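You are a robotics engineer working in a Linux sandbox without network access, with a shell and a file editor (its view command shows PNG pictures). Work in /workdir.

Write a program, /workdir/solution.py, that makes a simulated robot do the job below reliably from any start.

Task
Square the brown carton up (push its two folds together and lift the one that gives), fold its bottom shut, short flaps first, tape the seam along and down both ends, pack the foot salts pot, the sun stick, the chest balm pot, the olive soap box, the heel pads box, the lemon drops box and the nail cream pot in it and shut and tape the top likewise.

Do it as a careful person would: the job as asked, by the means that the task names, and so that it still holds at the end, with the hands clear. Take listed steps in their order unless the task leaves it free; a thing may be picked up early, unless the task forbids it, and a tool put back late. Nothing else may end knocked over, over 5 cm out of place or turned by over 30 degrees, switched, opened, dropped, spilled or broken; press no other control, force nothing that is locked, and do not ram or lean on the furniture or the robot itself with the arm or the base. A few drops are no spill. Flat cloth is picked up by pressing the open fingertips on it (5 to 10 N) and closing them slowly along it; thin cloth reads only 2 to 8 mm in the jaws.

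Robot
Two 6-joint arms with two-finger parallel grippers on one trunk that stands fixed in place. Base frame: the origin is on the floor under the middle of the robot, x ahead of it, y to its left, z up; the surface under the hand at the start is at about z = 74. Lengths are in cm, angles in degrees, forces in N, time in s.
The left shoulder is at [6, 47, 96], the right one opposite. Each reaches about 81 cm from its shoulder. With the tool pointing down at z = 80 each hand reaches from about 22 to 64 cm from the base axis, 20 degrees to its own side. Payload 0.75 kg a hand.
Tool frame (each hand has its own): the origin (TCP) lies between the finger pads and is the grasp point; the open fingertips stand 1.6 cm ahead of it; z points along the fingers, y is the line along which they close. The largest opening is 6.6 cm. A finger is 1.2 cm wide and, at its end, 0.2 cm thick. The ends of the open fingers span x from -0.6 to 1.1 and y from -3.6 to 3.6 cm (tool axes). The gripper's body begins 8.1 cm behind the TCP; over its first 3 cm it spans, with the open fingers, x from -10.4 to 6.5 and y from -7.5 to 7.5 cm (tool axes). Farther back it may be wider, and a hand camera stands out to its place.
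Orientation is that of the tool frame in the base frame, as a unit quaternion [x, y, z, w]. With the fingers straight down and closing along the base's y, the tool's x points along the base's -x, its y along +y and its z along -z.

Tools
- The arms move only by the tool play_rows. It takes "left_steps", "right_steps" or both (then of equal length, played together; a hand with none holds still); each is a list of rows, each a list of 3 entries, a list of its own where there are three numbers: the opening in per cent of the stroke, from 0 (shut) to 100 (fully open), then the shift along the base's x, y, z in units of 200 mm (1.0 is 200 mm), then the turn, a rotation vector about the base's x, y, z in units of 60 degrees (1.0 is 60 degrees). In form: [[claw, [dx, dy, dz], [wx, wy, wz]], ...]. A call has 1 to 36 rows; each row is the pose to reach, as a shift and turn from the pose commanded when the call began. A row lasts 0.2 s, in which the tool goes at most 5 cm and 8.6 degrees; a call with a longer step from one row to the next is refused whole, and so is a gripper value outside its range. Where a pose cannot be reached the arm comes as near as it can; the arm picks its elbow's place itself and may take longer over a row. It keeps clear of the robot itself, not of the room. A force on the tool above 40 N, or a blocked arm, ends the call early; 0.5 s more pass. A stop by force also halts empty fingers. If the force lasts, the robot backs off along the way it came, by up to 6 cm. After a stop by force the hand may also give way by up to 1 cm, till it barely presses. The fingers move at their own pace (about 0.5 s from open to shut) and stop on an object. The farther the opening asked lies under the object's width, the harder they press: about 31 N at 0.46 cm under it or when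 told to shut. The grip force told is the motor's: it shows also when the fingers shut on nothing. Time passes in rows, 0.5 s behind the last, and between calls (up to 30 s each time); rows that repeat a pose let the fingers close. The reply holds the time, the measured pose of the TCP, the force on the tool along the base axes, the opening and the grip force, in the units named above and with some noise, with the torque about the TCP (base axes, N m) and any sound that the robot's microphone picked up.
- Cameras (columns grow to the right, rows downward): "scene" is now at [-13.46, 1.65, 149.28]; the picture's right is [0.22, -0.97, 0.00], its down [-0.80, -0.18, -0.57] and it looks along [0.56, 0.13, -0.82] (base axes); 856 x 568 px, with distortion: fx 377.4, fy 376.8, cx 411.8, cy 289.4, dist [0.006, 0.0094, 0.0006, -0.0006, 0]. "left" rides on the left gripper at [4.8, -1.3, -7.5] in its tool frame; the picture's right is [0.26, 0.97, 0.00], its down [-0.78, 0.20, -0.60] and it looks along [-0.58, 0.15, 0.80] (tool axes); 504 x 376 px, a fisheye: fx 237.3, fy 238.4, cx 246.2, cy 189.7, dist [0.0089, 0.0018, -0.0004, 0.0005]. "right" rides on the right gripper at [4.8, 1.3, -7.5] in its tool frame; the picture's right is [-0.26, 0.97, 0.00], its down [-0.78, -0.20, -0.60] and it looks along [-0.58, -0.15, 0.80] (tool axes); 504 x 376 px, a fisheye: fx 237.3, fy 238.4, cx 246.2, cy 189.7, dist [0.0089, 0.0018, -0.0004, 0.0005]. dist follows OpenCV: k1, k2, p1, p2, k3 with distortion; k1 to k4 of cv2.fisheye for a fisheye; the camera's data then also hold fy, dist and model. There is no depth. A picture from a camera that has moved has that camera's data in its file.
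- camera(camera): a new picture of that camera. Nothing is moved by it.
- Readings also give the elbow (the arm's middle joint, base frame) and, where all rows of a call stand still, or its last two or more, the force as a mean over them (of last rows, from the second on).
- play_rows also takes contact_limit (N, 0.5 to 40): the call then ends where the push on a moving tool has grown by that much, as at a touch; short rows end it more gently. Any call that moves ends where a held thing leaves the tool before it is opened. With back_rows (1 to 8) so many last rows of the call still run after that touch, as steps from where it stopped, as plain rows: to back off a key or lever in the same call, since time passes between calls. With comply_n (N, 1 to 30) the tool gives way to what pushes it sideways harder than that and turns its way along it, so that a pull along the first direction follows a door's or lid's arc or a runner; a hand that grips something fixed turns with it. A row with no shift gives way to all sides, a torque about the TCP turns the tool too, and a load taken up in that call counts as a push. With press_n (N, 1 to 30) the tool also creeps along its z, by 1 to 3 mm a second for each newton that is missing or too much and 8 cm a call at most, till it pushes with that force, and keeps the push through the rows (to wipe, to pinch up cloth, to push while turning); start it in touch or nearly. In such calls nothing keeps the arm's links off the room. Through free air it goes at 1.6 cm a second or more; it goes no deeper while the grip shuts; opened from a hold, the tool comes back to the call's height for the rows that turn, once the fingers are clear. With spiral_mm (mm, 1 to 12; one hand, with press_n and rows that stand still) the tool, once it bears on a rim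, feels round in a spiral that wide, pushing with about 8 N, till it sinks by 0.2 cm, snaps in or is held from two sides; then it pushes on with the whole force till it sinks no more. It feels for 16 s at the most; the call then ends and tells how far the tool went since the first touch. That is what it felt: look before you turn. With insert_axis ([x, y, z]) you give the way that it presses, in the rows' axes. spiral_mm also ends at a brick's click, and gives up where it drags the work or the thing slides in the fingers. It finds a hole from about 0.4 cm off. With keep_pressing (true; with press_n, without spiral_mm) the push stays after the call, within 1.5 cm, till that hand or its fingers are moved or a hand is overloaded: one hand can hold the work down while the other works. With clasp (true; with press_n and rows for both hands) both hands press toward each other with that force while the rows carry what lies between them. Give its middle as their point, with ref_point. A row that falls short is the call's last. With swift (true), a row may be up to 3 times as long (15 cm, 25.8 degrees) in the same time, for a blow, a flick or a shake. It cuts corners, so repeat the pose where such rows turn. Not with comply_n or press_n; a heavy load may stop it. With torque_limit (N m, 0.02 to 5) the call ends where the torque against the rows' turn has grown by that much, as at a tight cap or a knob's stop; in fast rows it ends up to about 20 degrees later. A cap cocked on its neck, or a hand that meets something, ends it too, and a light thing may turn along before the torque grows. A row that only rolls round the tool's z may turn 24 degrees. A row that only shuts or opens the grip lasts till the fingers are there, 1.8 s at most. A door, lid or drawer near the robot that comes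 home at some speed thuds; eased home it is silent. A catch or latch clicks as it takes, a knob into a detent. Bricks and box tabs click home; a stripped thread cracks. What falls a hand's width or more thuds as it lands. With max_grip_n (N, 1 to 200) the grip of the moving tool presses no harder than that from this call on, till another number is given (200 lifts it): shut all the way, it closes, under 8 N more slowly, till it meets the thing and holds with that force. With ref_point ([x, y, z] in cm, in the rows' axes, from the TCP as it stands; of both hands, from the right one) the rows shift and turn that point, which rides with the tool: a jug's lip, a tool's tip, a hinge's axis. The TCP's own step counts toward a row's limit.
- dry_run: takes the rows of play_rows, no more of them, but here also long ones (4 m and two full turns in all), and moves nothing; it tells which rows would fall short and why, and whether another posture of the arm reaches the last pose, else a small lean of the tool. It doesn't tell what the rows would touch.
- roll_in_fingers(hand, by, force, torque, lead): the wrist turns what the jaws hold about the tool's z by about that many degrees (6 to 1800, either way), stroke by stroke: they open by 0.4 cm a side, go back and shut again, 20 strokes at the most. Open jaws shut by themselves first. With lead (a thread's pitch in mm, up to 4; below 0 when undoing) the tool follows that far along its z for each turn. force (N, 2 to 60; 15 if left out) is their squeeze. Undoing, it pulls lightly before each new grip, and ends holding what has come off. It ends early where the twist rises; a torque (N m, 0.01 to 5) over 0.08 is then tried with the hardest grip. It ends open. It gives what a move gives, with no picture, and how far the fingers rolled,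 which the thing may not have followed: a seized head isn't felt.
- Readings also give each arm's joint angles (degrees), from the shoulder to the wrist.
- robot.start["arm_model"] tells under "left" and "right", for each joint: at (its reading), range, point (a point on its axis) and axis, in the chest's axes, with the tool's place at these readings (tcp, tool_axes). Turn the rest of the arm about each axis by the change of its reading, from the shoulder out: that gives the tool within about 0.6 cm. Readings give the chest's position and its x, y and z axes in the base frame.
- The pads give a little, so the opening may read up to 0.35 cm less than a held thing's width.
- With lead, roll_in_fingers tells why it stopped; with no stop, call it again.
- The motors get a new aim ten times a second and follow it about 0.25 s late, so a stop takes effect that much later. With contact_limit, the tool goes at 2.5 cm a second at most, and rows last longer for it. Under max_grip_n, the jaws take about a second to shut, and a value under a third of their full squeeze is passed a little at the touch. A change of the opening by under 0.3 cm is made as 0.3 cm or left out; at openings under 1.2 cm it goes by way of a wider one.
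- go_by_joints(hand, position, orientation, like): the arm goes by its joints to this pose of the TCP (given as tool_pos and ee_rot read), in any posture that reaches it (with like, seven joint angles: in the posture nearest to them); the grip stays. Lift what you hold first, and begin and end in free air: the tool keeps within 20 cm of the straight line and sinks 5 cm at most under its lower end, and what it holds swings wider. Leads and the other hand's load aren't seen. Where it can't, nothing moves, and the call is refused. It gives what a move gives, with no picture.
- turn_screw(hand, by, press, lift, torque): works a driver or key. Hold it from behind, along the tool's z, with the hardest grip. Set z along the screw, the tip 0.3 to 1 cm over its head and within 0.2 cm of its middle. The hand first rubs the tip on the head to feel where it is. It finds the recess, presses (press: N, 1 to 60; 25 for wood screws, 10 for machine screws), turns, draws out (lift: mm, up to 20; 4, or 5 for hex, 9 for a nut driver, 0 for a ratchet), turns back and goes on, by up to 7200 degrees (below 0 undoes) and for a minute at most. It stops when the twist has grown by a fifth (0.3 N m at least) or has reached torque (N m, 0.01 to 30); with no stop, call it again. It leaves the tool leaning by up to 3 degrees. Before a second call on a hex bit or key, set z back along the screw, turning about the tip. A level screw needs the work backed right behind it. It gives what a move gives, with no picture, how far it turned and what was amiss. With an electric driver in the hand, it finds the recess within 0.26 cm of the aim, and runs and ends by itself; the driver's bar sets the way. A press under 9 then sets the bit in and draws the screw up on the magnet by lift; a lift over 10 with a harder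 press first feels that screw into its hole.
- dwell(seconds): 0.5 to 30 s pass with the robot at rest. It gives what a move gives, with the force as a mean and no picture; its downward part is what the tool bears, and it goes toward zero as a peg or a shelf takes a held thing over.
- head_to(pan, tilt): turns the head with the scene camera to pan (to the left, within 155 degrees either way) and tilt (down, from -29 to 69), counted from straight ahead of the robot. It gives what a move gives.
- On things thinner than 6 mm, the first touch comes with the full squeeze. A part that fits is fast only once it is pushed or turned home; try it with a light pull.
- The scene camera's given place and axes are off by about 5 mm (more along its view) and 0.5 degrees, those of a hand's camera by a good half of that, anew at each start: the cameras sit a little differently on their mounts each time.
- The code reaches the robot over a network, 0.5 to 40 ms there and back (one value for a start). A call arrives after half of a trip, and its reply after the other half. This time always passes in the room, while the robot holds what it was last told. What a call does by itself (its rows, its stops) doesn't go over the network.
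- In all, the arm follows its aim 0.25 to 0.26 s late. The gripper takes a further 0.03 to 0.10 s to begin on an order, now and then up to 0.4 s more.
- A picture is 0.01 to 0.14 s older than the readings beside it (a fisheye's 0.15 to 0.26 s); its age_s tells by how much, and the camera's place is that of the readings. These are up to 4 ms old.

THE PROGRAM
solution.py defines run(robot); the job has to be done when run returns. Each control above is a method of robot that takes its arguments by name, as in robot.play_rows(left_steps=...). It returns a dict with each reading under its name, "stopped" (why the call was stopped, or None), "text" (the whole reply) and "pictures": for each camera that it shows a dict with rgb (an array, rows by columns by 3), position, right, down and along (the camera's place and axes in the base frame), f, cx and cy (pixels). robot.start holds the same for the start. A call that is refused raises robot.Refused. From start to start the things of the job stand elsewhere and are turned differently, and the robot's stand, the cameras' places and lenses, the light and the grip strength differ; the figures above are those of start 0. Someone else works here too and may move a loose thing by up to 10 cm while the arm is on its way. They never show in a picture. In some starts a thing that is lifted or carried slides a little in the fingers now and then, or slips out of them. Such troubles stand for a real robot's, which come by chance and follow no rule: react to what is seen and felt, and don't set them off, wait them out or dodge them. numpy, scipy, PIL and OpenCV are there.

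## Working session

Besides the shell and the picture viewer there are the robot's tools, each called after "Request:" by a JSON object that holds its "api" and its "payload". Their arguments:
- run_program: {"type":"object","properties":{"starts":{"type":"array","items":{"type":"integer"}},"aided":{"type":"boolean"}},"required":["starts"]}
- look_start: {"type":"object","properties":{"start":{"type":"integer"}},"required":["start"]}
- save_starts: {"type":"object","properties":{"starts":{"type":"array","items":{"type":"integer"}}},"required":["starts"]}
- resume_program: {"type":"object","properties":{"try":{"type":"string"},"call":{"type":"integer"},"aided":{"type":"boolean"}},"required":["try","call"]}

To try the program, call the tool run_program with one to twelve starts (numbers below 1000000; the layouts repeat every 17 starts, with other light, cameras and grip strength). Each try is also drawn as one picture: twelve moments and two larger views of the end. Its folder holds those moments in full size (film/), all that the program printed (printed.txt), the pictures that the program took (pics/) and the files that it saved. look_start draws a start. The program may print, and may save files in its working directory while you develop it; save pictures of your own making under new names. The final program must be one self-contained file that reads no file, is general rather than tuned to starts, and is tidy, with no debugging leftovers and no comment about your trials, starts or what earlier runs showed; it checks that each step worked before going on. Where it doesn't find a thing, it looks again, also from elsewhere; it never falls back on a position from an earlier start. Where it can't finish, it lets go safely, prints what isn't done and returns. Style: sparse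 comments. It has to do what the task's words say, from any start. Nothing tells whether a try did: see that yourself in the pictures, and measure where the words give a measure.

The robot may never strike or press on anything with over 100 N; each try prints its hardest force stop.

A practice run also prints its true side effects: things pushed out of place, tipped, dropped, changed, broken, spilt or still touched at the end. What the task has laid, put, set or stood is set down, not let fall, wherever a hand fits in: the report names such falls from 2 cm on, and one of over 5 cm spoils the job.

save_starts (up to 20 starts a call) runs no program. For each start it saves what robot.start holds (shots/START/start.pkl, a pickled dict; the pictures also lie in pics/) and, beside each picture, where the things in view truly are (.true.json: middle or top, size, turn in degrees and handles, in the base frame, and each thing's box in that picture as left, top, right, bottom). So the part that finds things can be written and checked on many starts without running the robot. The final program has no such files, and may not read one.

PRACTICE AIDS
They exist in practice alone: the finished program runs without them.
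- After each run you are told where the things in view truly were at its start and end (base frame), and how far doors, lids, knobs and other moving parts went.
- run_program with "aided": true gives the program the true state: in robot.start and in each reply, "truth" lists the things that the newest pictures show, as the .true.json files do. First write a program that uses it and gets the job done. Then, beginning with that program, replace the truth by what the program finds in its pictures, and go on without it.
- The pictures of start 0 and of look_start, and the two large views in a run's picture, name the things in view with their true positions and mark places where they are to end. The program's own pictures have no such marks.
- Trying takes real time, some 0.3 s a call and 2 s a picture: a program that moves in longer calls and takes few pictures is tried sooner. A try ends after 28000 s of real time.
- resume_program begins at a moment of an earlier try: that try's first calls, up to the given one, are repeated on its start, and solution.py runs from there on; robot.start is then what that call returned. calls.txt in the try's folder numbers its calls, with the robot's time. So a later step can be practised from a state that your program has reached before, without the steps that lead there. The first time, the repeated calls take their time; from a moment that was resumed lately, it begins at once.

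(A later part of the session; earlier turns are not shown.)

```bash
cd /workdir && cat src/a_geom.py src/b_space.py src/c_arm.py
```

```text
"""Squares up, folds, tapes, packs and seals a carton with two soft arms. Units: cm, degrees, N."""
import contextlib
import copy
import functools
import itertools
import math
import re
import time
from collections import namedtuple

import cv2
import numpy as np
from scipy.optimize import least_squares
from scipy.spatial.distance import cdist
from scipy.spatial.transform import Rotation

SIDE = {'left': 1, 'right': -1}
X, Y, Z = np.eye(3)
Pose = namedtuple('Pose', 'p R grip push', defaults=(None, None))


class Failed(Exception):
    pass


# ---------------------------------------------------------------- geometry

def vec(*a):
    return np.array(a, float)


def unit(v):
    return np.asarray(v, float) / np.linalg.norm(v)


def sin(a):
    return np.sin(np.radians(a))


def cos(a):
    return np.cos(np.radians(a))


def atan(y, x):
    return np.degrees(np.arctan2(y, x))


def wrap(a, period=360):
    return (a + period / 2) % period - period / 2


def turn(rotvec):
    return Rotation.from_rotvec(np.radians(rotvec)).as_matrix()


def turn_of(R):
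    return np.degrees(Rotation.from_matrix(R).as_rotvec())


def rx(a):
    c, s = math.cos(math.radians(a)), math.sin(math.radians(a))
    return np.array([[1, 0, 0], [0, c, -s], [0, s, c]])


def ry(a):
    c, s = math.cos(math.radians(a)), math.sin(math.radians(a))
    return np.array([[c, 0, s], [0, 1, 0], [-s, 0, c]])


def rz(a):
    c, s = math.cos(math.radians(a)), math.sin(math.radians(a))
    return np.array([[c, -s, 0], [s, c, 0], [0, 0, 1]])


def frame(z, y):
    z = unit(z)
    y = unit(y - z * (y @ z))
    return np.column_stack([np.cross(y, z), y, z])


DOWN = frame(-Z, Y)
TIP = 1.6


def tip_at(point, R, grip=None, push=None):
    return Pose(np.asarray(point, float) - TIP * R[:, 2], R, grip, push)


def shifted(pose, by):
    return pose._replace(p=pose.p + by)




# ---------------------------------------------------------------- clearance

TABLE, BOARD, BOOTH = 74.0, 74.9, 63
Block = namedtuple('Block', 'centre axes half')
CUBE = np.array(list(itertools.product((-1, 1), repeat=3)))
PALM = np.array([(x, y, -9.6, 1.5) for x in (-1, 1) for y in np.linspace(-5.8, 5.8, 6)] +
                [(3, 0, -9.6, 1.6), (5.1, 0, -8.4, 1.9), (-5, 0, -13.5, 1.6), (-8.4, 0, -12, 2.5), (-10, 0, -13.3, 2.5),
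                 (0, 0, -13, 3.2), (0, 0, -16.5, 3.4), (0, 0, -20, 3.8)])
FINGERS = np.array([(x * (.5 + .13 * d), y * (.1 + .2 * d), TIP - d, .1 + .2 * d)
                    for d in (.1, 1, 2, 3.2, 4.6, 6.4) for y in (1, -1) for x in (1, -1)])


def between_corners(low, high):
    return Block((vec(*low) + high) / 2, np.eye(3), (vec(*high) - low) / 2)


def furniture(middle):
    """Table, platform, the arms' feet and the booth's walls, for a booth round that y."""
    return [between_corners(*corners) for corners in (
        ((-50, -99, 0), (120, 99, TABLE)), ((-50, -99, 0), (18.8, 99, 83.3)),
        ((0, 40, 0), (13, 54, 99)), ((0, -54, 0), (13, -40, 99)),
        ((-50, middle + BOOTH - .5, 0), (120, 150, 200)), ((-50, -150, 0), (120, middle - BOOTH + .5, 200)))]


def hand_balls(pose, grip, fingers=True):
    """The hand as balls, each a row of its middle and radius."""
    balls = np.vstack([PALM, FINGERS + np.outer(np.sign(FINGERS[:, 1]), (0, grip / 2, 0, 0))]) if fingers else PALM
    return carried(balls, pose)


def carried(balls, pose):
    return np.column_stack([pose.p + balls[:, :3] @ pose.R.T, balls[:, 3]])


def padded(balls):
    """All but the fingers keep some more distance."""
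    return balls + np.outer(balls[:, 3] > 1.45, (0, 0, 0, .7))


def gap(balls, blocks):
    if not blocks:
        return np.inf
    centre, axes, half = map(np.array, zip(*blocks))
    d = np.abs((balls[:, :3] - centre[:, None]) @ axes) - half[:, None]
    return (np.sqrt((np.maximum(d, 0) ** 2).sum(2)) + np.minimum(d.max(2), 0) - balls[:, 3]).min()


def gap_between(a, b):
    return (cdist(a[:, :3], b[:, :3]) - a[:, 3:] - b[:, 3]).min()


def route(free, a, b, detour):
    """Joint postures from a to b between which the arm is free, or None. The detour is the last resort."""
    def clear(u, v):
        n = math.ceil(np.abs(v - u).max() / 2.5) + 1
        return all(free(u + (v - u) * i / n) for i in sorted(range(1, n), key=lambda i: -(i & -i)))

    def length(*way):
        return np.linalg.norm(np.diff([a, *way, b], axis=0) * (2, 2, 2, 1, 1, .5), axis=1).sum()

    if clear(a, b):
        return [b]
    rng = np.random.default_rng(0)
    spread = rng.uniform(6, 35, (500, 1)) * (1, 1, 1, 1.3, 1.3, 1.5)
    vias = a + (b - a) * rng.uniform(-.1, 1.1, (500, 1)).clip(0, 1) + rng.normal(0, spread)
    from_a, to_b = [], []
    for via in sorted(filter(free, [*vias, *detour]), key=length):
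        first, second = clear(a, via), clear(via, b)
        if first and second:
            return [via, b]
        from_a += [via] * first
        to_b += [via] * second
        if min(len(from_a), len(to_b)) > 15:
            break
    for u, v in sorted(itertools.product(from_a[:20], to_b[:20]), key=lambda pair: length(*pair)):
        if clear(u, v):
            return [u, v, b]
    way, rest = [a], [*from_a[:3], *filter(free, detour), *to_b[:3], b]
    while rest:
        reached = [i for i, via in enumerate(rest) if clear(way[-1], via)]
        if not reached:
            return None
        way, rest = way + [rest[reached[-1]]], rest[reached[-1] + 1:]
    return way[1:]


# ---------------------------------------------------------------- cameras

UNSEEN = .4


def upright(axes):
    u, _, v = np.linalg.svd(axes)
    return u @ v


def disc(radius):
    return cv2.getStructuringElement(cv2.MORPH_ELLIPSE, (2 * radius + 1,) * 2)


class View:
    def __init__(self, picture, wood=None):
        self.rgb, self.wood, self.hues = picture['rgb'], wood, {}
        self.p = vec(*picture['position'])
        self.R = upright(np.column_stack([picture[k] for k in ('right', 'down', 'along')]))
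        self.focal = vec(picture['f'], picture['fy'])
        self.middle = vec(picture['cx'], picture['cy'])
        self.dist = vec(*picture['dist'])
        self.fisheye = picture['model'] == 'fisheye'
        level = np.log(cv2.GaussianBlur(self.rgb.astype(np.float32), (0, 0), .7) + 12)
        red, green, blue = np.moveaxis(level, -1, 0)
        self.tone = np.dstack([level.mean(2), 2 * (red - green), 1.5 * (green - blue)])
        greenish = self.tone[..., 2] - self.tone[..., 1] > .45
        dark = (self.rgb.max(2) < .36 * np.percentile(self.rgb.max(2), 90)) & ~greenish
        self.clear = 1 - cv2.dilate(cv2.morphologyEx(dark.astype(np.uint8), cv2.MORPH_OPEN, disc(5)), disc(3))

    def slopes(self):
        dx, dy = (cv2.Sobel(self.tone, cv2.CV_32F, *order, scale=1 / 8) * self.clear[..., None] for order in ((1, 0), (0, 1)))
        return np.dstack([(dx * dx).sum(2), (dx * dy).sum(2), (dy * dy).sum(2)])

    def shares(self):
        return hue_maps(self, self.wood)

    def hue(self, names):
        """How far each pixel has one of these hues; where something else is in front, that is left open."""
        if names not in self.hues:
            others = sum(self.shares[name] for name in GAUDY - set(names))
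            share = sum(self.shares[name] for name in names) + UNSEEN * others
            self.hues[names] = np.where(self.clear, share, np.float32(UNSEEN))
        return self.hues[names]

    def hide(self, *blocks):
        for block in blocks:
            corners = block.centre + (CUBE * block.half) @ block.axes.T
            if ((corners - self.p) @ self.R[:, 2] > 1).all():
                cv2.fillConvexPoly(self.clear, cv2.convexHull(self.project(corners).astype(np.int32)), 0)

    def nudged(self, error):
        return self.p + error[:3], turn(error[3:]) @ self.R

    def project(self, points, eye=None):
        p, R = eye or (self.p, self.R)
        x, y, z = np.moveaxis((np.asarray(points, float) - p) @ R, -1, 0)
        k = self.dist
        if self.fisheye:
            r = np.hypot(x, y) + 1e-9
            t = np.arctan2(r, z)
            s = t * (1 + t ** 2 * (k[0] + t ** 2 * (k[1] + t ** 2 * (k[2] + t ** 2 * k[3])))) / r
            u, v = x * s, y * s
        else:
            x, y = x / np.maximum(z, 1e-3), y / np.maximum(z, 1e-3)
            r2 = np.minimum(x * x + y * y, 4)
            s = 1 + r2 * (k[0] + r2 * (k[1] + r2 * k[4]))
            u = x * s + 2 * k[2] * x * y + k[3] * (r2 + 2 * x * x)
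            v = y * s + k[2] * (r2 + 2 * y * y) + 2 * k[3] * x * y
        return np.stack([u, v], -1) * self.focal + self.middle

    def rays(self, pixels):
        K = np.array([[self.focal[0], 0, self.middle[0]], [0, self.focal[1], self.middle[1]], [0, 0, 1]])
        undo = cv2.fisheye.undistortPoints if self.fisheye else cv2.undistortPoints
        flat = undo(np.asarray(pixels, float).reshape(-1, 1, 2), K, self.dist)[:, 0]
        return np.column_stack([flat, np.ones(len(flat))]) @ self.R.T


# ---------------------------------------------------------------- arms

LOW = vec(-175, -104, 14, -175, -105, -175)
HIGH = vec(175, 70, 178, 175, 126, 175)
FRICTION = vec(.13, .66, .38, .15, .18, .2)
STIFFNESS = np.radians(vec(80, 220, 220, 55, 125, 9))
STROKE = 6.59
SPEED, SPIN = 3.5, 7.5
STRAIGHT_WRIST = 9
PICTURE_AGE = .3


def forward(side, q):
    """Tool position, tool axes and the six joints' axes and places."""
    k = -SIDE[side]
    R0 = rz(k * q[0])
    R1 = R0 @ ry(q[1])
    R2 = R1 @ ry(q[2])
    R3 = R2 @ rz(k * q[3])
    R5 = R3 @ ry(q[4]) @ rz(k * q[5])
    shoulder = vec(6, -47 * k, 96)
    elbow = shoulder + R1 @ (5.955, 0, 30)
    wrist = elbow + 30 * R2[:, 2]
    axes = np.array([k * Z, R0[:, 1], R0[:, 1], k * R2[:, 2], R3[:, 1], k * R5[:, 2]])
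    return wrist + 20 * R5[:, 2], R5, axes, np.array([shoulder, shoulder, elbow, wrist, wrist, wrist])


def inverse(side, p, R):
    """The joint angles that reach a pose, with the wrist bent either way."""
    w = p - 20 * R[:, 2] - vec(6, 47 * SIDE[side], 96)
    upper, fore = 30.585, 30.0
    c = (w @ w - upper ** 2 - fore ** 2) / (2 * upper * fore)
    if c > 1:
        return []
    bend = math.degrees(math.acos(max(-1, c)))
    q0 = atan(w[1], w[0])
    q1 = atan(math.hypot(w[0], w[1]), w[2]) - atan(fore * sin(bend), upper + fore * cos(bend)) - 11.22
    q2 = bend + 11.22
    M = (rz(q0) @ ry(q1 + q2)).T @ R
    q3, q4, q5 = atan(M[1, 2], M[0, 2]), atan(math.hypot(M[0, 2], M[1, 2]), M[2, 2]), atan(M[2, 1], -M[2, 0])
    k = -SIDE[side]
    return [vec(k * q0, q1, q2, k * q3 + flip, sign * q4, k * q5 + flip) for sign, flip in ((1, 0), (-1, 180))]


def room(q):
    return min((q - LOW).min(), (HIGH - q).min())


def between(a, b, t):
    push = None
    if a.push is not None or b.push is not None:
        f0, f1 = (np.zeros(3) if e.push is None else e.push[0] for e in (a, b))
        push = f0 + (f1 - f0) * t, (b.push or a.push)[1]
    return Pose(a.p + (b.p - a.p) * t, turn(turn_of(b.R @ a.R.T) * t) @ a.R, b.grip, push)


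def pushing(pose):
    return 0 if pose.push is None else np.linalg.norm(pose.push[0])


def steps_between(a, b, speed=SPEED, spin=SPIN):
    return max(1, math.ceil(max(np.linalg.norm(b.p - a.p) / speed, np.linalg.norm(turn_of(b.R @ a.R.T)) / spin) - 1e-6))


def filled(way):
    return [between(a, b, t) for a, b in zip(way, way[1:]) for t in np.linspace(0, 1, steps_between(a, b) + 1)[1:]]


class Arm:
    """One arm. Poses are true ones; commands lead them by the sag, friction and push that the soft joints need."""

    def __init__(self, side, reading):
        self.side, self.sign = side, SIDE[side]
        self.offset, self.mount, self.bias = np.zeros((3, 6))
        self.empty()
        self.read(reading)
        self.grip = self.opening
        self.restart()

    def empty(self):
        self.load, self.span, self.holds = None, 0, np.zeros((0, 4))

    def read(self, reading):
        self.joints = np.delete(vec(*reading[self.side + '_joint angles']), 2)
        self.opening = reading[self.side + '_opening']

    def restart(self):
        self.sent = Pose(*forward(self.side, self.joints - self.sag(self.joints))[:2])
        self.q, self.aim, self.slip, self.adrift = self.joints, self.pose, np.zeros(6), True

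    def pose_at(self, q):
        return Pose(*forward(self.side, q + self.offset)[:2])

    @property
    def pose(self):
        return self.pose_at(self.joints)

    @property
    def tip(self):
        return self.pose.p + TIP * self.pose.R[:, 2]

    def postures(self, pose, least=0):
        return [q for q in (wrap(q - self.offset) for q in inverse(self.side, pose.p, pose.R)) if room(q) > least]

    def posture(self, pose, near, least=0):
        return min(self.postures(pose, least), key=lambda q: np.abs(q - near).max(), default=None)

    def follow(self, q, way):
        """The postures along poses that come after q, and how far they stay from the joints' ends and from a flip."""
        postures, least = [q], room(q)
        for pose in filled([self.pose_at(q), *way]):
            following = self.posture(pose, q, -180)
            if following is None or following[4] * q[4] < 0:
                return postures, -99
            least, q = min(least, room(following), 45 - np.abs(following - q).max()), following
            postures.append(q)
        return postures, least

    def balls(self, q, grip=None):
        p, R, _, places = forward(self.side, q + self.offset)
        forearm = np.column_stack([places[2] + np.outer(np.arange(7) / 7, places[3] - places[2]), [5.3] + [3.8] * 6])
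        pose = Pose(p, R)
        return np.vstack([hand_balls(pose, max(self.span, self.grip if grip is None else grip)), forearm, carried(self.holds, pose)])

    def eye(self, view, joints, errors=None):
        """Where the hand's camera truly was for a view."""
        offset, mount = (self.offset, self.mount) if errors is None else (errors[:6], errors[6:])
        (p0, R0), (p, R) = forward(self.side, joints)[:2], forward(self.side, joints + offset)[:2]
        return p + R @ (R0.T @ (view.p - p0) + mount[:3]), R @ turn(mount[3:]) @ R0.T @ view.R

    def give(self, q, force, point):
        """How far the joints yield to a force on a point of the tool."""
        p, R, axes, places = forward(self.side, q + self.offset)
        return np.cross(axes, p + R @ point - places) @ force / 100 / STIFFNESS

    def sag(self, q):
        sag = self.bias + vec(0, .026 * (q[1] - 8), .25, 0, 0, 0)
        return sag if self.load is None else sag + self.give(q, -self.load[0] * Z, self.load[1])

    def command(self, pose):
        q = self.posture(pose, self.q, -3)
        self.slip = np.clip(self.slip + (q - self.q) / .25, -1, 1)
        self.q, self.aim = q, pose
        if pose.grip is not None:
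            self.grip = pose.grip
        lead = FRICTION * self.slip - self.sag(q)
        if pose.push is not None:
            lead += self.give(q, *pose.push)
        return Pose(*forward(self.side, q + lead)[:2], self.grip)

    def learn(self):
        """In free air: takes the error that is left into the bias, and returns it in cm."""
        error = self.joints - self.q
        if np.abs(error).max() < 6:
            self.bias = self.bias + error
            self.slip = np.where(np.abs(error) > .15, -np.sign(error), self.slip)
        return np.linalg.norm(self.pose.p - self.aim.p)


class Body:
    def __init__(self, robot):
        self.robot = robot
        self.arms = {side: Arm(side, robot.start) for side in SIDE}
        self.left, self.right = self.arms['left'], self.arms['right']
        self.head = np.zeros(6)
        self.furniture = furniture(0)
        self.things, self.wood = {}, {}
        self.sounds = []

    def other(self, arm):
        return self.right if arm is self.left else self.left

    def obstacles(self, *but):
        return self.furniture + [block for name, block in self.things.items() if name not in but]

    def take(self, reply):
        for arm in self.arms.values():
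            arm.read(reply)
            if reply['stopped']:
                arm.restart()
        self.sounds += str(reply.get('heard') or '').replace(',', ' ').split()
        return not reply['stopped']

    def go(self, speed=SPEED, spin=SPIN, hold=0, options=None, **ways):
        """Moves straight through poses, given for left, right or both. Ways of equal length keep step."""
        ways = {s: [self.arms[s].aim] + ([w] if isinstance(w, Pose) else list(w)) for s, w in ways.items()}
        counts = {s: [max(steps_between(a, b, speed, spin), math.ceil((pushing(b) - pushing(a)) / 3))
                      for a, b in zip(w, w[1:])] for s, w in ways.items()}
        if len({len(w) for w in ways.values()}) == 1:
            counts = dict.fromkeys(ways, np.max(list(counts.values()), 0))
        poses = {s: [between(a, b, (i + 1) / n) if i + 1 < n else b for a, b, n in zip(w, w[1:], counts[s]) for i in range(n)]
                 for s, w in ways.items()}
        for s, way in poses.items():
            for pose in way:
                if not self.arms[s].postures(pose, -3):
                    raise Failed(f'the {s} arm does not reach {pose.p.round()}')
        last = {s: self.arms[s].sent for s in ways}
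        rows = []
        for i in range(max(map(len, poses.values())) + hold):
            now = {s: self.arms[s].command(w[min(i, len(w) - 1)]) for s, w in poses.items()}
            n = max(steps_between(last[s], now[s], 4.9, 8.4) for s in now)
            rows += [{s: between(last[s], now[s], (j + 1) / n) for s in now} for j in range(n)]
            last = now
        return all(self.play(rows[i:i + 36], options or {}) for i in range(0, len(rows), 36))

    def move(self, arm, way, **how):
        return self.go(**{arm.side: way}, **how)

    def grip(self, arm, opening, options=None):
        """Moves the fingers only, and waits till they are there."""
        arm.grip, arm.aim = opening, arm.aim._replace(grip=opening)
        self.play([{arm.side: arm.sent._replace(grip=opening)}] * 2, options or {})

    def play(self, rows, options):
        steps = {}
        for side in rows[0]:
            sent = self.arms[side].sent
            steps[side + '_steps'] = [[float(np.clip(100 * r[side].grip / STROKE, 0, 100)),
                                       ((r[side].p - sent.p) / 20).tolist(),
                                       (turn_of(r[side].R @ sent.R.T) / 60).tolist()] for r in rows]
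        try:
            reply = self.robot.play_rows(**steps, **options)
        except self.robot.Refused as refusal:
            for side in rows[0]:
                self.arms[side].restart()
            raise Failed(f'a move was refused ({refusal})') from refusal
        if not self.take(reply):
            return False
        short = [int(row) for key in reply if 'out of reach' in key for row in re.findall(r'\d+', str(reply[key]))[:1]]
        for side, row in rows[min(short, default=len(rows)) - 1].items():
            if short:
                self.arms[side].restart()
            self.arms[side].sent = row
        return not short

    def settle(self, *arms, within=.2):
        for _ in range(2):
            off = [arm for arm in arms if arm.learn() > within]
            if not off:
                break
            self.go(**{arm.side: arm.aim for arm in off})

    def hop(self, arm, q):
        """A short move by the joints: it crosses the straight wrist, and makes the commanded pose known again."""
        p, R = forward(arm.side, q)[:2]
        try:
            done = self.take(self.robot.go_by_joints(hand=arm.side, position=p.tolist(), like=np.insert(q, 2, 0).tolist(),
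                                                     orientation=Rotation.from_matrix(R).as_quat().tolist()))
        except self.robot.Refused:
            return False
        if done:
            arm.sent, arm.q, arm.aim, arm.bias, arm.adrift = Pose(p, R), q, arm.pose_at(q), np.zeros(6), False
        return done

    def fit_postures(self, arm, pose, ahead):
        """The postures at a pose that suit the poses ahead, the best first."""
        walls, options = self.furniture[-4:], []
        for q in arm.postures(pose):
            postures, least = arm.follow(q, ahead)
            if least > 0 and min(gap(arm.balls(posture), walls) for posture in postures[::2]) > .5:
                options.append((np.abs(q - arm.q).max() / 40 + 2 * (q[4] * arm.q[4] < 0) - min(least, 15), q))
        return [q for _, q in sorted(options, key=lambda option: option[0])]

    def stops_to(self, arm, goal, grip, wary):
        blocks, other = self.obstacles(), self.other(arm).balls(self.other(arm).q)

        def clearance(q):
            balls = arm.balls(q, grip)
            return min(gap(balls, blocks), gap_between(balls, other) - 1)

        ends = [(q, clearance(q) - .3) for q in (arm.q, goal)]

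        def free(q):
            most, pace = (10, 3) if wary and abs(q[4]) < STRAIGHT_WRIST else (3, 15 if wary else 40)
            need = min(most, *(least + np.abs(q - end).max() / pace for end, least in ends))
            return room(q) > min(2, room(arm.q), room(goal)) - .1 and clearance(q) > need

        def rising(q):
            raised = [arm.posture(shifted(arm.pose_at(q), up * Z), q) for up in (8, 16)]
            return [via for via in raised if via is not None] + [vec(q0, -20, 80, *q[3:]) for q0 in (q[0], 15)]

        return route(free, arm.q, goal, rising(arm.q) + rising(goal)[::-1])

    def travel(self, arm, pose, ahead=()):
        """Goes to a pose round everything that is known."""
        grip = arm.grip if pose.grip is None else pose.grip
        for wary, goal in itertools.product((True, False), self.fit_postures(arm, pose, ahead)):
            if np.abs(goal - arm.q).max() < .5 and grip == arm.grip:
                return
            stops = self.stops_to(arm, goal, grip, wary)
            if stops:
                break
        else:
            raise Failed(f'the {arm.side} arm finds no way to {pose.p.round()}')
        way = [a + (b - a) * t for a, b in zip([arm.q] + stops, stops)
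               for t in np.linspace(0, 1, math.ceil(np.abs(b - a).max() / 1.5) + 1)[1:]] or [goal]
        if np.abs(goal - arm.q).max() > 30:
            arm.bias = np.zeros(6)
        if not self.along(arm, way, grip):
            raise Failed(f'the {arm.side} arm was stopped on its way')
        if arm.adrift:
            self.hop(arm, goal)
        self.move(arm, pose)

    def along(self, arm, way, grip):
        poses, last = [], arm.q
        for q, following in zip(way, way[1:] + [None]):
            if following is not None and abs(q[4]) < STRAIGHT_WRIST:
                continue
            pose = arm.pose_at(q)._replace(grip=grip)
            if q[4] * last[4] < 0 or np.abs(q - last).max() > 14:
                if (poses and not self.move(arm, poses)) or not self.hop(arm, q):
                    return False
                poses, last = [], q
            elif following is None or abs(following[4]) < STRAIGHT_WRIST or np.abs(following - last).max() > 12 or \
                    steps_between(arm.pose_at(last), arm.pose_at(following), 4.4, 8) > 1:
                poses, last = poses + [pose], q
        return not poses or self.move(arm, poses, speed=4.5, spin=8.1)

    def look(self, arm=None):
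        camera = arm.side if arm else 'scene'
        time.sleep(PICTURE_AGE)
        view = View(self.robot.camera(camera=camera)['pictures'][camera], self.wood.get(camera))
        view.p, view.R = arm.eye(view, arm.joints) if arm else view.nudged(self.head)
        return view
```

```bash
cd /workdir && cat src/h_goods.py && cat src/dev.py && cat e2.py mk2.py
```

```text
# ---------------------------------------------------------------- moving the goods

Move = namedtuple('Move', 'worth arm hold put rise swing', defaults=(0,))
GENTLE, FIRM = {'max_grip_n': 12}, {'max_grip_n': 200}

# In the order of packing: the place across and along the carton, the hand's heading, and the turn of its grip.
PLACES = {'chest balm pot': (-4, .7, 145, 0), 'nail cream pot': (4.6, -.5, -21, 0),
          'lemon drops box': (-3.6, -6.4, 223, 90), 'heel pads box': (-3.9, 7.3, 131, 0),
          'foot salts pot': (3.4, -7.2, -48, 0), 'olive soap box': (2.8, 5.7, 75, 0), 'sun stick': (.1, -3, -90, 0)}
LEANING, OVER_THE_FLAPS = ry(-30) @ DOWN, 18


def packing_holds(item):
    end, spin = np.sign(item.axes[2, 2]), PLACES[item.name][3]
    turns = [ry(90 - 90 * end) @ rz(spin + more) @ LEANING for more in range(0, 360, 15 if item.round else 180)]
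    return [tip_at(end * (item.size[2] / 2 - 1.4) * Z + R[:, 2], R, min(STROKE, item.width(R) + 3)) for R in turns]


def held_at(item, hold, swing=0):
    """The tool's pose for a hold. Fingers that are swung a little aslant turn the item as they shut."""
    return hold._replace(p=item.centre + item.axes @ hold.p, R=rz(swing) @ item.axes @ hold.R)


def pick_way(pick):
    z = pick.R[:, 2]
    return [shifted(pick, -8 * z), pick, shifted(pick, 5 * unit(2 * Z - z))]


class Porter(Bench):
    def leeway(self, arm, way, blocks, least=.2):
        """The room that the arm has along a way, in cm; its joints' room counts too."""
        for q in sorted(arm.postures(way[1], 3), key=room, reverse=True):
            if gap(padded(arm.balls(q, way[1].grip)), blocks) < least:
                break
            (before, a), (after, b) = arm.follow(q, way[:1]), arm.follow(q, way[2:])
            if min(a, b) > 3:
                return min(a / 6, b / 6, gap(padded(np.vstack([arm.balls(p, way[1].grip) for p in before + after])), blocks))
        return -1

    def picks(self, item, arm, swing):
        """The best way to take an item at each pitch and depth, with its worth."""
        blocks, found = self.body.obstacles(item.name), []
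        for pitch, worth, holds in item.holds():
            options = []
            for hold in holds:
                pick = held_at(item, hold, swing)
                if pick.R[2, 2] < -.05 and abs(pick.R[2, 1]) < .6:
                    leeway = self.leeway(arm, pick_way(pick), blocks)
                    if leeway > .2:
                        options.append((worth + min(leeway, 1.5) + min(hold.grip - item.width(hold.R), 2.5) / 2 - 2 * abs(pick.R[2, 1])
                                        - np.abs(arm.posture(pick, arm.q) - arm.q).max() / 600, pitch, hold))
            found += sorted(options, key=lambda option: -option[0])[:1]
        return sorted(found, key=lambda option: -option[0])

    def put_at(self, item, hold, R, place, loose=1.8):
        """The tool's pose that sets an item down there, with the tool turned so."""
        axes = R @ hold.R.T
        centre = vec(*place, self.floor(vec(*place, 0)) + np.abs(axes[2]) @ item.size / 2)
        return Pose(centre + axes @ hold.p, R, min(STROKE, item.width(hold.R) + loose))

    def is_stored(self, item):
        x, y, _ = item.centre
        aside = abs(y - self.board[1]) > 39 or (y - self.board[1] > 33 and abs(x - self.board[0]) > 9.5)
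        return item.tilt < 1 and aside and math.hypot(x - 6, abs(y) - 47) < 52

    def free_places(self, item, arm, xs, ys):
        others = [block for name, block in self.body.things.items() if name != item.name]
        places = [rz(self.board[2])[:2, :2] @ (x, y * arm.sign) + self.board[:2] for y in ys for x in xs]
        return [place for place in places if 25 < place[0] < 54 and gap(vec((*place, 77, 5)), others) > 0]

    def packing_hold(self, item):
        """The right hand's best hold on a standing item that lets it go into the carton, if there is one."""
        blocks, best, most = self.body.obstacles(item.name), None, .5
        for hold in packing_holds(item) if item.tilt < 1 else ():
            leeway = self.leeway(self.right, pick_way(held_at(item, hold)), blocks, most)
            if most < min(leeway, 2):
                best, most = hold, min(leeway, 2)
        return best

    def plan_move(self, item, stands, swing):
        """Stands the item at one of an arm's stands, handy for packing if it can; else puts it by to take it anew."""
        moves, blocks = [], self.body.obstacles(item.name)
        for arm in (self.left, self.right):
            if item.centre[1] * arm.sign < -14:
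                continue
            spare = self.free_places(item, arm, (6, 9, 3, 12, 0, -8, -11), (26, 29, 32, 23, 36, 40, 52))
            ends = [(0, 0, stands(arm)), (180, .3, stands(arm)), (90, 5, spare), (-90, 5, spare)]
            ends += [(0, 2.5, spare), (180, 2.8, spare)] * (item.tilt > 1)
            for (worth, pitch, hold), (quarter, cost, places) in itertools.product(self.picks(item, arm, swing), ends):
                lean, worth = wrap(pitch - quarter), worth - cost - .5 * (arm is self.right)
                for place, heading in itertools.product(places, (0, 180, 90, -90, 45, -45, 135, -135)):
                    if abs(lean) > 75 or any(move.worth >= worth for move in moves):
                        break
                    put = self.put_at(item, hold, rz(heading) @ ry(lean) @ DOWN, place)
                    if self.leeway(arm, [shifted(put, 7 * Z), put], blocks, .5) > .5:
                        handy = quarter % 180 or place[1] > 20 or self.packing_hold(item.held(put, hold))
                        moves.append(Move(worth - 1.5 * (not handy), arm, hold, put, 7, swing))
        return max(moves, key=lambda move: move.worth, default=None)

    def carrying(self, arm):
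        return len(arm.holds) > 0 and arm.opening > arm.span - .7

    def take(self, item, move):
        body, arm, hold = self.body, move.arm, move.hold
        planned = held_at(item, hold, move.swing)
        body.travel(arm, pick_way(planned)[0], pick_way(planned)[1:])
        body.settle(arm)
        if not item.track(self.look(arm)):
            raise Failed(f'the {item.name} is not where it was')
        above, pick, lifted = pick_way(held_at(item, hold, move.swing))
        if not body.move(arm, [between(above, pick, .4), pick], speed=1, options=GENTLE):
            raise Failed(f'the hand met something at the {item.name}')
        if math.dist(arm.pose.p, pick.p) < 1.5:
            body.settle(arm, within=.3)
        body.grip(arm, 0)
        if abs(arm.opening - item.width(hold.R)) > .8:
            raise Failed(f'the hand missed the {item.name}')
        del body.things[item.name]
        arm.span, arm.holds = arm.opening, carried(item.balls(), Pose(-hold.p @ hold.R, hold.R.T))
        body.move(arm, lifted._replace(grip=0), speed=2)

    def bring(self, item, move):
        """Carries the item to above its place; returns the hand's view there and the hold that it shows."""
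        body, arm = self.body, move.arm
        for again in (True, True, False):
            try:
                if self.carrying(arm):
                    body.travel(arm, shifted(move.put, move.rise * Z)._replace(grip=0), [move.put])
                break
            except Failed:
                if not again:
                    raise
        if not self.carrying(arm):
            raise Failed(f'the {item.name} slipped')
        view = self.look(arm)
        hold = item.hold_seen(view, arm.pose, move.hold)  #D holdlog(self, item, arm, move.hold, hold)
        return view, hold

    def set_down(self, item, move, hold, put):
        """Lowers the item to its place and opens the fingers; they stay just above it."""
        body, arm = self.body, move.arm
        lowered = body.move(arm, shifted(put, 1.6 * Z)._replace(grip=0), speed=1)
        if not (lowered and math.dist(arm.pose.p, arm.aim.p) < 1.5 and self.carrying(arm)):
            body.move(arm, shifted(put, move.rise * Z)._replace(grip=0), speed=2)
            raise Failed(f'the {item.name} met something on its way down')
        body.settle(arm, within=.3)
        body.move(arm, shifted(put, -.15 * Z)._replace(grip=0), speed=.5, hold=1)
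        body.grip(arm, put.grip)
        arm.empty()
        vars(item).update(vars(item.held(put, hold)))
        self.note(item)
        body.move(arm, [shifted(put, 2 * Z), shifted(put, 7 * Z)], speed=2)

    @contextlib.contextmanager
    def holding(self, item, move):
        """Takes an item. After a mishap the hand puts it back if it can, and the goods are looked over."""
        self.park(self.body.other(move.arm))
        try:
            self.take(item, move)
            yield
        except Failed:
            with contextlib.suppress(Failed):
                if self.carrying(move.arm):
                    _, pick, lifted = pick_way(held_at(item, move.hold, move.swing)._replace(grip=0))
                    self.body.travel(move.arm, lifted, [pick])
                    self.body.move(move.arm, shifted(pick, .3 * Z), speed=1)
            item.lose(move.arm.tip if len(move.arm.holds) else item.centre)
            self.let_go(move.arm)
            self.take_stock()
            raise

    def shift(self, item, stands):
        move = next(filter(None, (self.plan_move(item, stands, swing) for swing in (0, 10, -10, 18, -18))), None)
        if move is None:
            item.lose(item.centre)
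            raise Failed(f'no hand can take the {item.name}')
        with self.holding(item, move):
            hold, planned = self.bring(item, move)[1], item.held(move.put, move.hold)
            R = planned.axes @ hold.R
            way = [move.arm.aim, self.put_at(item, hold, R, planned.centre[:2])]
            if self.leeway(move.arm, way, self.body.obstacles(), 0) <= 0:
                R = move.put.R
            self.set_down(item, move, hold, self.put_at(item, hold, R, planned.centre[:2]))

    def let_go(self, arm):
        """Backs off after a mishap. What is still held is lowered till it stands."""
        body = self.body
        if self.carrying(arm):
            drop = min(gap(carried(arm.holds, arm.pose), body.furniture[:2]), 30)
            body.move(arm, shifted(arm.pose, -drop * Z), speed=.5, options={'contact_limit': 8})
        body.move(arm, arm.aim._replace(grip=STROKE, push=None))
        arm.empty()
        for back in pick_way(arm.aim)[::-2]:
            if arm.follow(arm.q, [back])[1] > 0 and body.move(arm, back, speed=2):
                break

    def persevere(self, item, done, step, tries=6):
        """Takes steps with an item till it is done; says whether it is."""
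        for _ in range(tries):
            try:
                if not item.known:
                    self.find(item)
                if not done(item):
                    step(item)
                if done(item):
                    return True
            except Failed as trouble:
                print(f'Once more: {trouble}.')
        return False

    def store(self, item):
        self.shift(item, lambda arm: self.free_places(item, arm, range(13, -17, -2), (42, 51.5)) +
                   self.free_places(item, arm, (13, 11, -11, -13), (34.5,)))

    def clear_bench(self):
        """Stands all the goods out of the carton's way."""
        for look in (True, True, False):
            if look:
                self.take_stock()
            farthest_first = sorted(self.items, key=lambda item: -item.centre[0] if item.views else 0)
            left = [item for item in farthest_first if not self.persevere(item, self.is_stored, self.store, 4)]
        if left:
            raise Failed(f'the {left[0].name} could not be cleared out of the way')
import pickle, base64, zlib
np.set_printoptions(precision=2, suppress=True, linewidth=160)
def fm(v, n=1): return '(' + ','.join(f'{x:.{n}f}' for x in v) + ')'
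say=print
def print(*a,**k):
    with open('log.txt','a') as o: say(*a,file=o,**k)
    if a and isinstance(a[0],str) and a[0][:4] in ('STOP','SHOR','Once'): say(*[str(x)[:90] for x in a])
class Spy:
    """dev wrapper: keeps the newest truth, logs everything"""
    def __init__(s, robot): s.merge = None; s._r = robot; s.start = robot.start; s.Refused = robot.Refused; s.T = {}; s.last = robot.start; s.n = CALL0; s.tag = ''; s.note(robot.start)
    def note(s, r):
        if r.get('truth'): s.T = {t['name'].replace('brown carton ', ''): t for t in r['truth']}
        if s.merge is not None and r.get('truth'): s.merge.update(s.T)
        if 'time_s' in r: s.last = r
    def __getattr__(s, k):
        f = getattr(s._r, k)
        def g(**a):
            r = f(**a); s.n += 1; s.note(r)
            if r.get('stopped'): print('STOP', s.n, r['stopped'][:150])
            for key in r:
                if 'reach' in key: print('SHORT', s.n, key[:10], r[key])
            if k == 'camera':
                c = r['pictures'][a['camera']]
                with open('shots.pkl', 'ab') as o: pickle.dump((s.n, s.tag, a['camera'], {**c, 'rgb': cv2.imencode('.png', c['rgb'])[1]}, r.get('truth'), {k: v for k, v in s.last.items() if k not in ('pictures', 'text', 'truth')}), o)
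            return r
        return g
def flatten(o,seen):
    if isinstance(o,(Spy,View)): return None
    if isinstance(o,tuple) and hasattr(o,'_fields'): return ('#T',type(o).__name__,[flatten(x,seen) for x in o])
    if type(o).__name__ in globals() and hasattr(o,'__dict__') and not isinstance(o,np.ndarray):
        if id(o) in seen: return ('#R',id(o))
        seen.add(id(o)); return ('#O',type(o).__name__,id(o),{k:flatten(v,seen) for k,v in o.__dict__.items() if not callable(v)})
    if isinstance(o,dict): return {k:flatten(v,seen) for k,v in o.items()}
    if isinstance(o,(list,tuple)): return type(o)(flatten(x,seen) for x in o)
    return o
def unflatten(o,seen):
    if isinstance(o,tuple) and o and isinstance(o[0],str) and o[0][:1]=='#':
        if o[0]=='#T': return globals()[o[1]](*[unflatten(x,seen) for x in o[2]])
        if o[0]=='#R': return seen[o[1]]
        x=seen[o[2]]=object.__new__(globals()[o[1]]); x.__dict__.update({k:unflatten(v,seen) for k,v in o[3].items()}); return x
    if isinstance(o,dict): return {k:unflatten(v,seen) for k,v in o.items()}
    if isinstance(o,(list,tuple)): return type(o)(unflatten(x,seen) for x in o)
    return o
def save(j,name): pickle.dump((j.body.robot.n,flatten(j,set())),open(f'ck_{name}.pkl','wb'))
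def restore(blob,robot):
    j=unflatten(pickle.loads(zlib.decompress(base64.b64decode(blob)))[1],{}); j.body.robot=robot; return j
def flaps(b):
    return ' '.join(f"{''.join(w[0] for w in n.split()[:2])}={t['now']:.0f}" for n, t in sorted(b.robot.T.items()) if 'flap' in n)
def tbox(b, end='bottom'):
    T = b.robot.T; P = {k: vec(*T[f'{k} {end} flap']['pivot']) for k in ('left', 'right', 'front', 'back') if f'{k} {end} flap' in T}
    if 'left' in P and 'right' in P: c = (P['left'] + P['right']) / 2; n = unit((P['left'] - P['right']) * vec(1, 1, 0))
    else: c = (P['front'] + P['back']) / 2 - .4 * Z; n = unit(np.cross(Z, P['back'] - P['front']))
    return c, n * np.sign(n @ vec(-.5, 1, 0))
def guntrue(b):
    t = b.robot.T['red tape gun']; h = vec(*t['handles'][0]); d = unit(vec(*t['centre']) - h)
    w = unit(np.cross(d, -b.right.pose.R[:, 1])); u = turn(-10.2 * w) @ d; G = np.column_stack([u, np.cross(w, u), w])
    return h + 23.5 * u - 3.3 * G[:, 1], G
END='bottom'
def tcart(T):
    """true state from the truth list: walls and flaps"""
    s=''
    for n in ('left wall','right wall'):
        if n in T: s=f"a={T[n]['now']:.0f}"; break
    else:
        if 'back wall' in T: s=f"a={180-T['back wall']['now']:.0f}"
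    s+=' '+' '.join(f"{''.join(w[0] for w in n.split()[:2])}={t['now']:.0f}" for n,t in sorted(T.items()) if 'flap' in n and (abs(t['now'])>1.5 or END in n))
    if 'brown carton' in T: t=T['brown carton']; s+=f" C{t['centre']} y{t['yaw']} t{t['tilt']}"
    return s
def dev(j,tag,cam='scene'):
    r=j.body.robot; r.tag=tag; r.camera(camera=cam)
    print(r.n,tag,*[f"{a.side[0]}{fm(a.pose.p-a.aim.p)}o{a.opening:.1f}" for a in (j.left,j.right)],tcart(r.T),*j.body.sounds); j.body.sounds=[]
Job.dev=dev
_see=Folder.see_carton
def see_logged(j,*arms):
    r=j.body.robot; r.tag='seen'; r.merge={}; c=_see(j,*arms); T,r.merge=r.merge,None; print(r.n,'seen',fm(j.carton.numbers),f'{j.score:.0f} |',tcart(T)); arms or save(j,f'c{r.n}'); return c
Folder.see_carton=see_logged
def seen(j,*arms): return j.see_carton(*arms)
def gunlog(j,tag):
    r=j.body.robot; r.tag=str(tag); r.camera(camera='scene'); c=j.carton; a=j.right; h=j.gun_hold
    s=f'{r.n} {tag} read{fm((a.pose.p+a.pose.R@(-h.p@h.R)-c.top)@c.R)}'
    try:
        c1,n1=tbox(j.body,END)
        if 'left '+END+' flap' not in r.T and not ('front '+END+' flap' in r.T): raise KeyError
        j.tb=c1,n1
    except KeyError: c1,n1=getattr(j,'tb',(c.top,c.R[:,1]))
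    if 'red tape gun' in r.T:
        o,G=guntrue(j.body); B=np.column_stack([np.cross(n1,Z),n1,Z]); u=G[:,0]@B; ut=G[:,0]@a.pose.R
        s+=f' true{fm((o-c1)@B)} lean{atan(-u[1],-u[2]):.0f} side{57*u[0]:.0f} droop{atan(ut[2],ut[0]):.0f} box{fm(((c1-c.top)@c.R)[:2])}'
    print(s,flaps(j.body)[:17],*j.body.sounds); j.body.sounds=[]
_take=Body.take
def take_logged(s,reply):
    row=[]
    for h,a in s.arms.items():
        q=np.delete(vec(*reply[h+'_joint angles']),2); qc=min(inverse(h,a.sent.p,a.sent.R) or [q],key=lambda x:np.abs(wrap(x-q)).max())
        if h+'_ft_force' in reply: row.append((h,q,wrap(qc-q),vec(*reply[h+'_ft_force']),vec(*reply[h+'_wrist_torque']),a.aim.push))
    if isinstance(s.robot,Spy):
        with open('forces.pkl','ab') as o: pickle.dump((s.robot.n,reply['stopped'],row),o)
    return _take(s,reply)
Body.take=take_logged
_track=Item.track
def track_logged(it,view):
    was=it.centre; ok=_track(it,view); JOB and itemlog(JOB,it,was,ok); return ok
Item.track=track_logged; JOB=None
def itemlog(j,it,was,ok):
    r=j.body.robot; t=r.T.get(it.name); R=j.carton.R if j.carton else np.eye(3)
    print(r.n,it.name[:4],ok,f'{it.score:.2f}',fm(it.centre),'seen',fm((it.centre-was)@R),f'tilt{it.tilt:.0f}',*(['true',fm((vec(*t['centre'])+(CX,0,0)-was)@R),f"tilt{t['tilt']}"] if t else []))
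CX=-.3
def cartonlog(j,c,score,views):
    r=j.body.robot; print(r.n,'carton',fm(c.numbers),f'{score:.0f}',r.T.get('inside',{}).get('top'),r.T.get('inside',{}).get('yaw'))
def holdlog(j,it,arm,hold,h):
    r=j.body.robot; P=arm.pose; a,b=it.held(P,hold),it.held(P,h); t=r.T.get(it.name)
    print(r.n,'hold',it.name[:4],f'{it.score:.2f} o{arm.opening:.1f}',fm((b.centre-a.centre)@P.R),f'tilt{b.tilt:.0f}',*(['true',fm((vec(*t['centre'])+(CX,0,0)-a.centre)@P.R),f"tilt{t['tilt']}"] if t else []))
_pers=Porter.persevere
def pers(j,*a):
    ok=_pers(j,*a); save(j,f'c{j.body.robot.n}'); return ok
Porter.persevere=pers
def safe(f):
    def g(*a):
        try: return f(*a)
        except Exception as e: print('logger',f.__name__,repr(e))
    return g
itemlog,holdlog,cartonlog,gunlog,tcart=map(safe,(itemlog,holdlog,cartonlog,gunlog,tcart)); Job.dev=safe(dev)
_inspect=Bench.inspect
def inspect_logged(j,it,view):
    r=j.body.robot; r.tag='inspect'; ok=_inspect(j,it,view); t=r.T.get(it.name); print(r.n,'inspect',it.name[:4],ok,fm(it.centre),f'tilt{it.tilt:.0f}',*([t['centre'],t['tilt']] if t else [])); return ok
Bench.inspect=inspect_logged
_find=Bench.find
def find_halting(j,it):
    try: return _find(j,it)
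    except Failed as e:
        if HALT: save(j,'halt'); raise RuntimeError(e)
        raise
Bench.find=find_halting
def run(robot):
    global END,JOB
    robot=Spy(robot); j=restore(STATE,robot) if STATE else Job(robot); JOB=j; S=j.stages(); j.stage=getattr(j,'stage',0)
    for k,v in vars(Job(robot)).items(): vars(j).setdefault(k,v)
    if STATE and not hasattr(j,'v2'): j.stage+=(j.stage>4)+(j.stage>7)
    j.v2=1; j.gun_hold=j.gun_hold or gun_hold(DROOP)
    for it in j.items: vars(it).setdefault('lost_at',None)
    try:
        while j.stage<min(len(S),UNTIL):
            END='top' if j.stage>5 else 'bottom'; print('==',S[j.stage][0]); t=j.do(S[j.stage][1])
            if t: raise t
            j.stage+=1; save(j,f's{j.stage}')
    except Exception as e:
        import traceback; print(traceback.format_exc()); say('FAILED',j.stage,repr(e),[f.name for f in traceback.extract_tb(e.__traceback__)][1:])
    say('stage',j.stage,'call',robot.n,f'cpu {time.process_time():.0f}')
import sys,glob,pickle,base64,zlib
# mk2.py [run start checkpoint]: solution.py = src/[a-y]_*.py + dev.py + e2.py
src=''.join(open(f).read() for f in sorted(glob.glob('src/[a-y]_*.py')))
import os,re
src=re.sub(r'(?m)^( *)#D ',r'\1',src).replace('  #D ','; ')
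st='STATE=None\nCALL0=0\nFROM=None\n'
if len(sys.argv)>3:
    run=glob.glob(f'runs/{sys.argv[1].zfill(3)}_start{sys.argv[2]}')[0]; raw=open(f'{run}/ck_{sys.argv[3]}.pkl','rb').read(); n=pickle.loads(raw)[0]
    st=f'STATE={base64.b64encode(zlib.compress(raw))!r}\nCALL0={n}\nFROM={sys.argv[3]!r}\n'; print('resume',run[5:],n)
open('solution.py','w').write(src+open('src/dev.py').read()+st+f"UNTIL={os.environ.get('UNTIL',99)}\nHALT={os.environ.get('HALT',0)}\n"+open('e2.py').read())
```

```bash
cd /workdir && grep -n "def roomiest" -A32 src/i_fold.py && grep -n "def approach" -A22 src/i_fold.py && grep -n "def pinch_way" -A8 src/*.py && grep -n "WATCH" src/*.py && ls runs/126_start10 runs/130_start46 && cat L.py fake.py | head -80
```

```text
133:    def roomiest(self, arm, ways, enough=1.2, touched=('carton',), spare=lambda way: np.inf):
134-        """The first of these ways that leaves the arm enough room, else the one that leaves most."""
135-        blocks, best, most = self.body.obstacles(*touched), None, 0
136-        for way in ways:
137-            room_left = min(enough, spare(way))
138-            if room_left > most:
139-                room_left = min(room_left, self.leeway(arm, way, blocks, most))
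140-            if room_left > most:
141-                best, most = way, room_left
142-        if best is None:
143-            raise Failed(f'the {arm.side} arm has no room at the {next(iter(touched))}')
144-        return best
145-
146-    def beside(self, flap, way):
147-        """The room between a hand that works on this flap and the other flaps."""
148-        others = [self.carton.flap_block(other) for other in range(4) if other != flap]
149-        return min(gap(hand_balls(pose, pose.grip), others) for pose in filled(way))
150-
151-    def approach(self, **ways):
152-        """Brings the hands to where their ways begin, from above if there is no plain route."""
153-        body = self.body
154-        for side, way in ways.items():
155-            try:
156-                body.travel(body.arms[side], way[0], way[1:])
157-            except Failed:
158-                body.travel(body.arms[side], shifted(way[0], 9 * Z), way)
159-                body.move(body.arms[side], way[0])
160-        body.settle(*(body.arms[side] for side in ways))
161-
162-    def open_out(self, fork, strength, rest=0):
163-        """Pushes the two folds together and swings the one that gives up and over, from the angle where it rests."""
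164-        body, F = self.body, rz(self.flat[2])
165-
151:    def approach(self, **ways):
152-        """Brings the hands to where their ways begin, from above if there is no plain route."""
153-        body = self.body
154-        for side, way in ways.items():
155-            try:
156-                body.travel(body.arms[side], way[0], way[1:])
157-            except Failed:
158-                body.travel(body.arms[side], shifted(way[0], 9 * Z), way)
159-                body.move(body.arms[side], way[0])
160-        body.settle(*(body.arms[side] for side in ways))
161-
162-    def open_out(self, fork, strength, rest=0):
163-        """Pushes the two folds together and swings the one that gives up and over, from the angle where it rests."""
164-        body, F = self.body, rz(self.flat[2])
165-
166-        def tips(k, y, z, inward=0, up=0):
167-            grip = .25 if k > 0 else fork
168-            point = F @ (0, y + k * .4 * (grip + .4), z + .3 * (grip + .4)) + (*self.flat[:2], BOARD)
169-            return tip_at(point, F @ rx(-36 * k) @ DOWN, grip, (F @ (0, -k * inward * strength, up), TIP * Z))
170-
171-        def swing(angle, inward=0, up=0):
172-            pose = tips(-1, FOLD_B - 15 * cos(angle), 15 * sin(angle), inward, up)
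173-            return shifted(pose, 2.2 * pose.R[:, 2]) if rest else pose
src/i_fold.py:18:def pinch_way(pose, grip=4.5, back=8):
src/i_fold.py-19-    pose = pose._replace(grip=grip)
src/i_fold.py-20-    return [shifted(pose, -back * pose.R[:, 2]), pose]
src/i_fold.py-21-
src/i_fold.py-22-
src/i_fold.py-23-def on_flap(flap, bend, lean=0, along=0, radius=5.2, grip=0, tilt=None):
src/i_fold.py-24-    """Pinches a flap that is bent inward so far. Lean turns the hand in the flap's plane, tilt is its own bend."""
src/i_fold.py-25-    F = rz(90 * (flap - LEFT))
src/i_fold.py-26-    hinge = vec(along, (WIDE, LONG)[flap % 2], HINGES[flap] - HINGES[LEFT])
src/i_fold.py:11:WATCH = {'left': Pose(vec(34, 21, 109), rz(-80) @ ry(-10) @ DOWN, STROKE), 'right': Pose(vec(40, -37, 109), rz(90) @ ry(-10) @ DOWN, STROKE)}
src/i_fold.py:113:            self.body.travel(arm, WATCH[arm.side])
src/j_tape.py:79:        for pose in (WATCH['right'], PARKED['right']):
runs/126_start10:
calls.txt
ck_c297.pkl
ck_c318.pkl
ck_c334.pkl
ck_c430.pkl
ck_s5.pkl
ck_s6.pkl
film.png
forces.pkl
log.txt
printed.txt
shots.pkl
solution.py

runs/130_start46:
calls.txt
ck_c103.pkl
ck_c124.pkl
ck_c145.pkl
ck_c163.pkl
ck_c198.pkl
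ck_c216.pkl
ck_c78.pkl
ck_halt.pkl
ck_s1.pkl
film.png
forces.pkl
log.txt
printed.txt
shots.pkl
solution.py
import glob
import re
exec(re.sub(r'(?m)^( *)#D ',r'\1',''.join(open(f).read() for f in sorted(glob.glob('/workdir/src/[a-y]_*.py')))).replace('  #D ','; '))
CALL0=0
exec(open('/workdir/src/dev.py').read())
print=say
from PIL import Image
from mont import mont
def shots(run):
    run=glob.glob(f'/workdir/runs/{str(run).zfill(3)}*')[0]; out=[]
    with open(run+'/shots.pkl','rb') as f:
        while True:
            try: n,tag,cam,c,tr,r=pickle.load(f)
            except EOFError: return out
            c['rgb']=cv2.imdecode(c['rgb'],1); out.append((n,tag,cam,c,tr,r))
import tools
def view(S,target=(36,-9,92),f=700,w=504,h=376,cols=3):
    mont([tools.upright(s[3],list(target),f=f,w=w,h=h) if s[2]=='scene' else Image.fromarray(s[3]['rgb']).resize((w,h)) for s in S],'/workdir/v/a.png',cols,labels=[f'{s[0]} {s[1]}' for s in S])
HAND=np.array([(0,3.6,1.6),(0,-3.6,1.6)]+[(x,y,z) for x in (-2.5,2.5) for y in (-7.5,7.5) for z in (-8.1,-11)]+[(6.5,y,z) for y in (-2,2) for z in (-7.5,-11)]+[(-10.4,y,z) for y in (-3,3) for z in (-9,-15)]+[(x,y,-20) for x in (-4,4) for y in (-4,4)])
def clear(P):
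    W=P.p+HAND@P.R.T; plat=np.maximum(W[:,0]-18.5,W[:,2]-83.3).min()
    return min(plat,(W[2:,2]-74.9).min())
def track(side,way,q=None,first=None):
    Q=[]
    for P in way:
        S=postures(side,P.p,P.R)
        if not S: return None
        q=(S[first or 0] if q is None else min(S,key=lambda s:np.abs(s-q).max())); Q.append(q)
    return np.array(Q)
def marg(side,way):
    best=-99
    for f in (0,1):
        Q=track(side,way,first=f)
        if Q is not None: best=max(best,min(min(room(q) for q in Q),60-np.abs(np.diff(Q,axis=0)).max() if len(Q)>1 else 99))
    return best
def yawn(y): return vec(-sin(y),cos(y),0)

def shots(run,start=None):
    run=sorted(glob.glob(f'/workdir/runs/{str(run).zfill(3)}_start{"*" if start is None else start}'))[0]; out=[]
    with open(run+'/shots.pkl','rb') as f:
        while True:
            try: n,tag,cam,c,tr,r=pickle.load(f)
            except EOFError: return out
            c['rgb']=cv2.imdecode(c['rgb'],1); out.append((n,tag,cam,c,tr,r))
def ortho(v,x0,x1,y0,y1,z,ppc=10,F=None):
    xs=x1-np.arange(int((x1-x0)*ppc))/ppc; ys=y1-np.arange(int((y1-y0)*ppc))/ppc
    A,B=np.meshgrid(xs,ys,indexing='ij'); P=np.stack([A,B,np.full(A.shape,z)],-1)
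    if F is not None: P=F[0]+P@F[1].T
    uv=v.project(P).astype(np.float32)
    return cv2.remap(v.rgb,uv[...,0],uv[...,1],cv2.INTER_CUBIC)
def draw(d,s=None,scale=1):
    im=cv2.resize(d.view.rgb,None,fx=scale,fy=scale,interpolation=cv2.INTER_CUBIC)
    for i,m in enumerate(d.pixels[:,1]):
        if not d.shown[i] or np.abs(m).max()>3000: continue
        m=(m+.5)*scale-.5; cv2.circle(im,tuple(int(x*4) for x in m),5,(0,255,0) if s is None or s[i]>.25 else (255,0,255),-1,cv2.LINE_AA,2)
    return Image.fromarray(im)
def ck(run,start,name='ready'):
    return unflatten(pickle.load(open(f'/workdir/runs/{run:03d}_start{start}/ck_{name}.pkl','rb'))[1],{})
def trueview(j,s):
    v=View(s[3]); cam=s[2]
    v.p,v.R=v.nudged(j.body.head) if cam=='scene' else j.body.arms[cam].eye(v,np.delete(vec(*s[5][cam+'_joint angles']),2)); return v
import json
def truth(st):
    T={}
    for f in sorted(glob.glob(f'/workdir/shots/{st%17}/pics/*.true.json')):
        for t in json.load(open(f))['things']: T[t['name']]=t
    return T
def calibrated(st):
    from fake import Fake
    j=Job(Fake()); b=j.body; j.board,j.flat,b.head,A=pickle.load(open(f'/workdir/runs/063_start{st}/cal.pkl','rb'))
    for h,(o,m) in A.items(): b.arms[h].offset,b.arms[h].mount=o,m
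    return j
def crop(v,c,half=24,ppc=12):
    a=unit(c-v.p); r=unit(np.cross(a,Z)); d=np.cross(a,r); n=int(2*half*ppc); t=(np.arange(n)-n/2)/ppc
    P=c+t[None,:,None]*r+t[:,None,None]*d; uv=v.project(P).astype(np.float32)
    im=cv2.remap(v.rgb,uv[...,0],uv[...,1],cv2.INTER_CUBIC)
    def to(px):
        R=v.rays(px.reshape(-1,2)); W=v.p+R*(((c-v.p)@a)/(R@a))[:,None]-c
        return np.column_stack([W@r,W@d])*ppc+n/2
    return im,to
```

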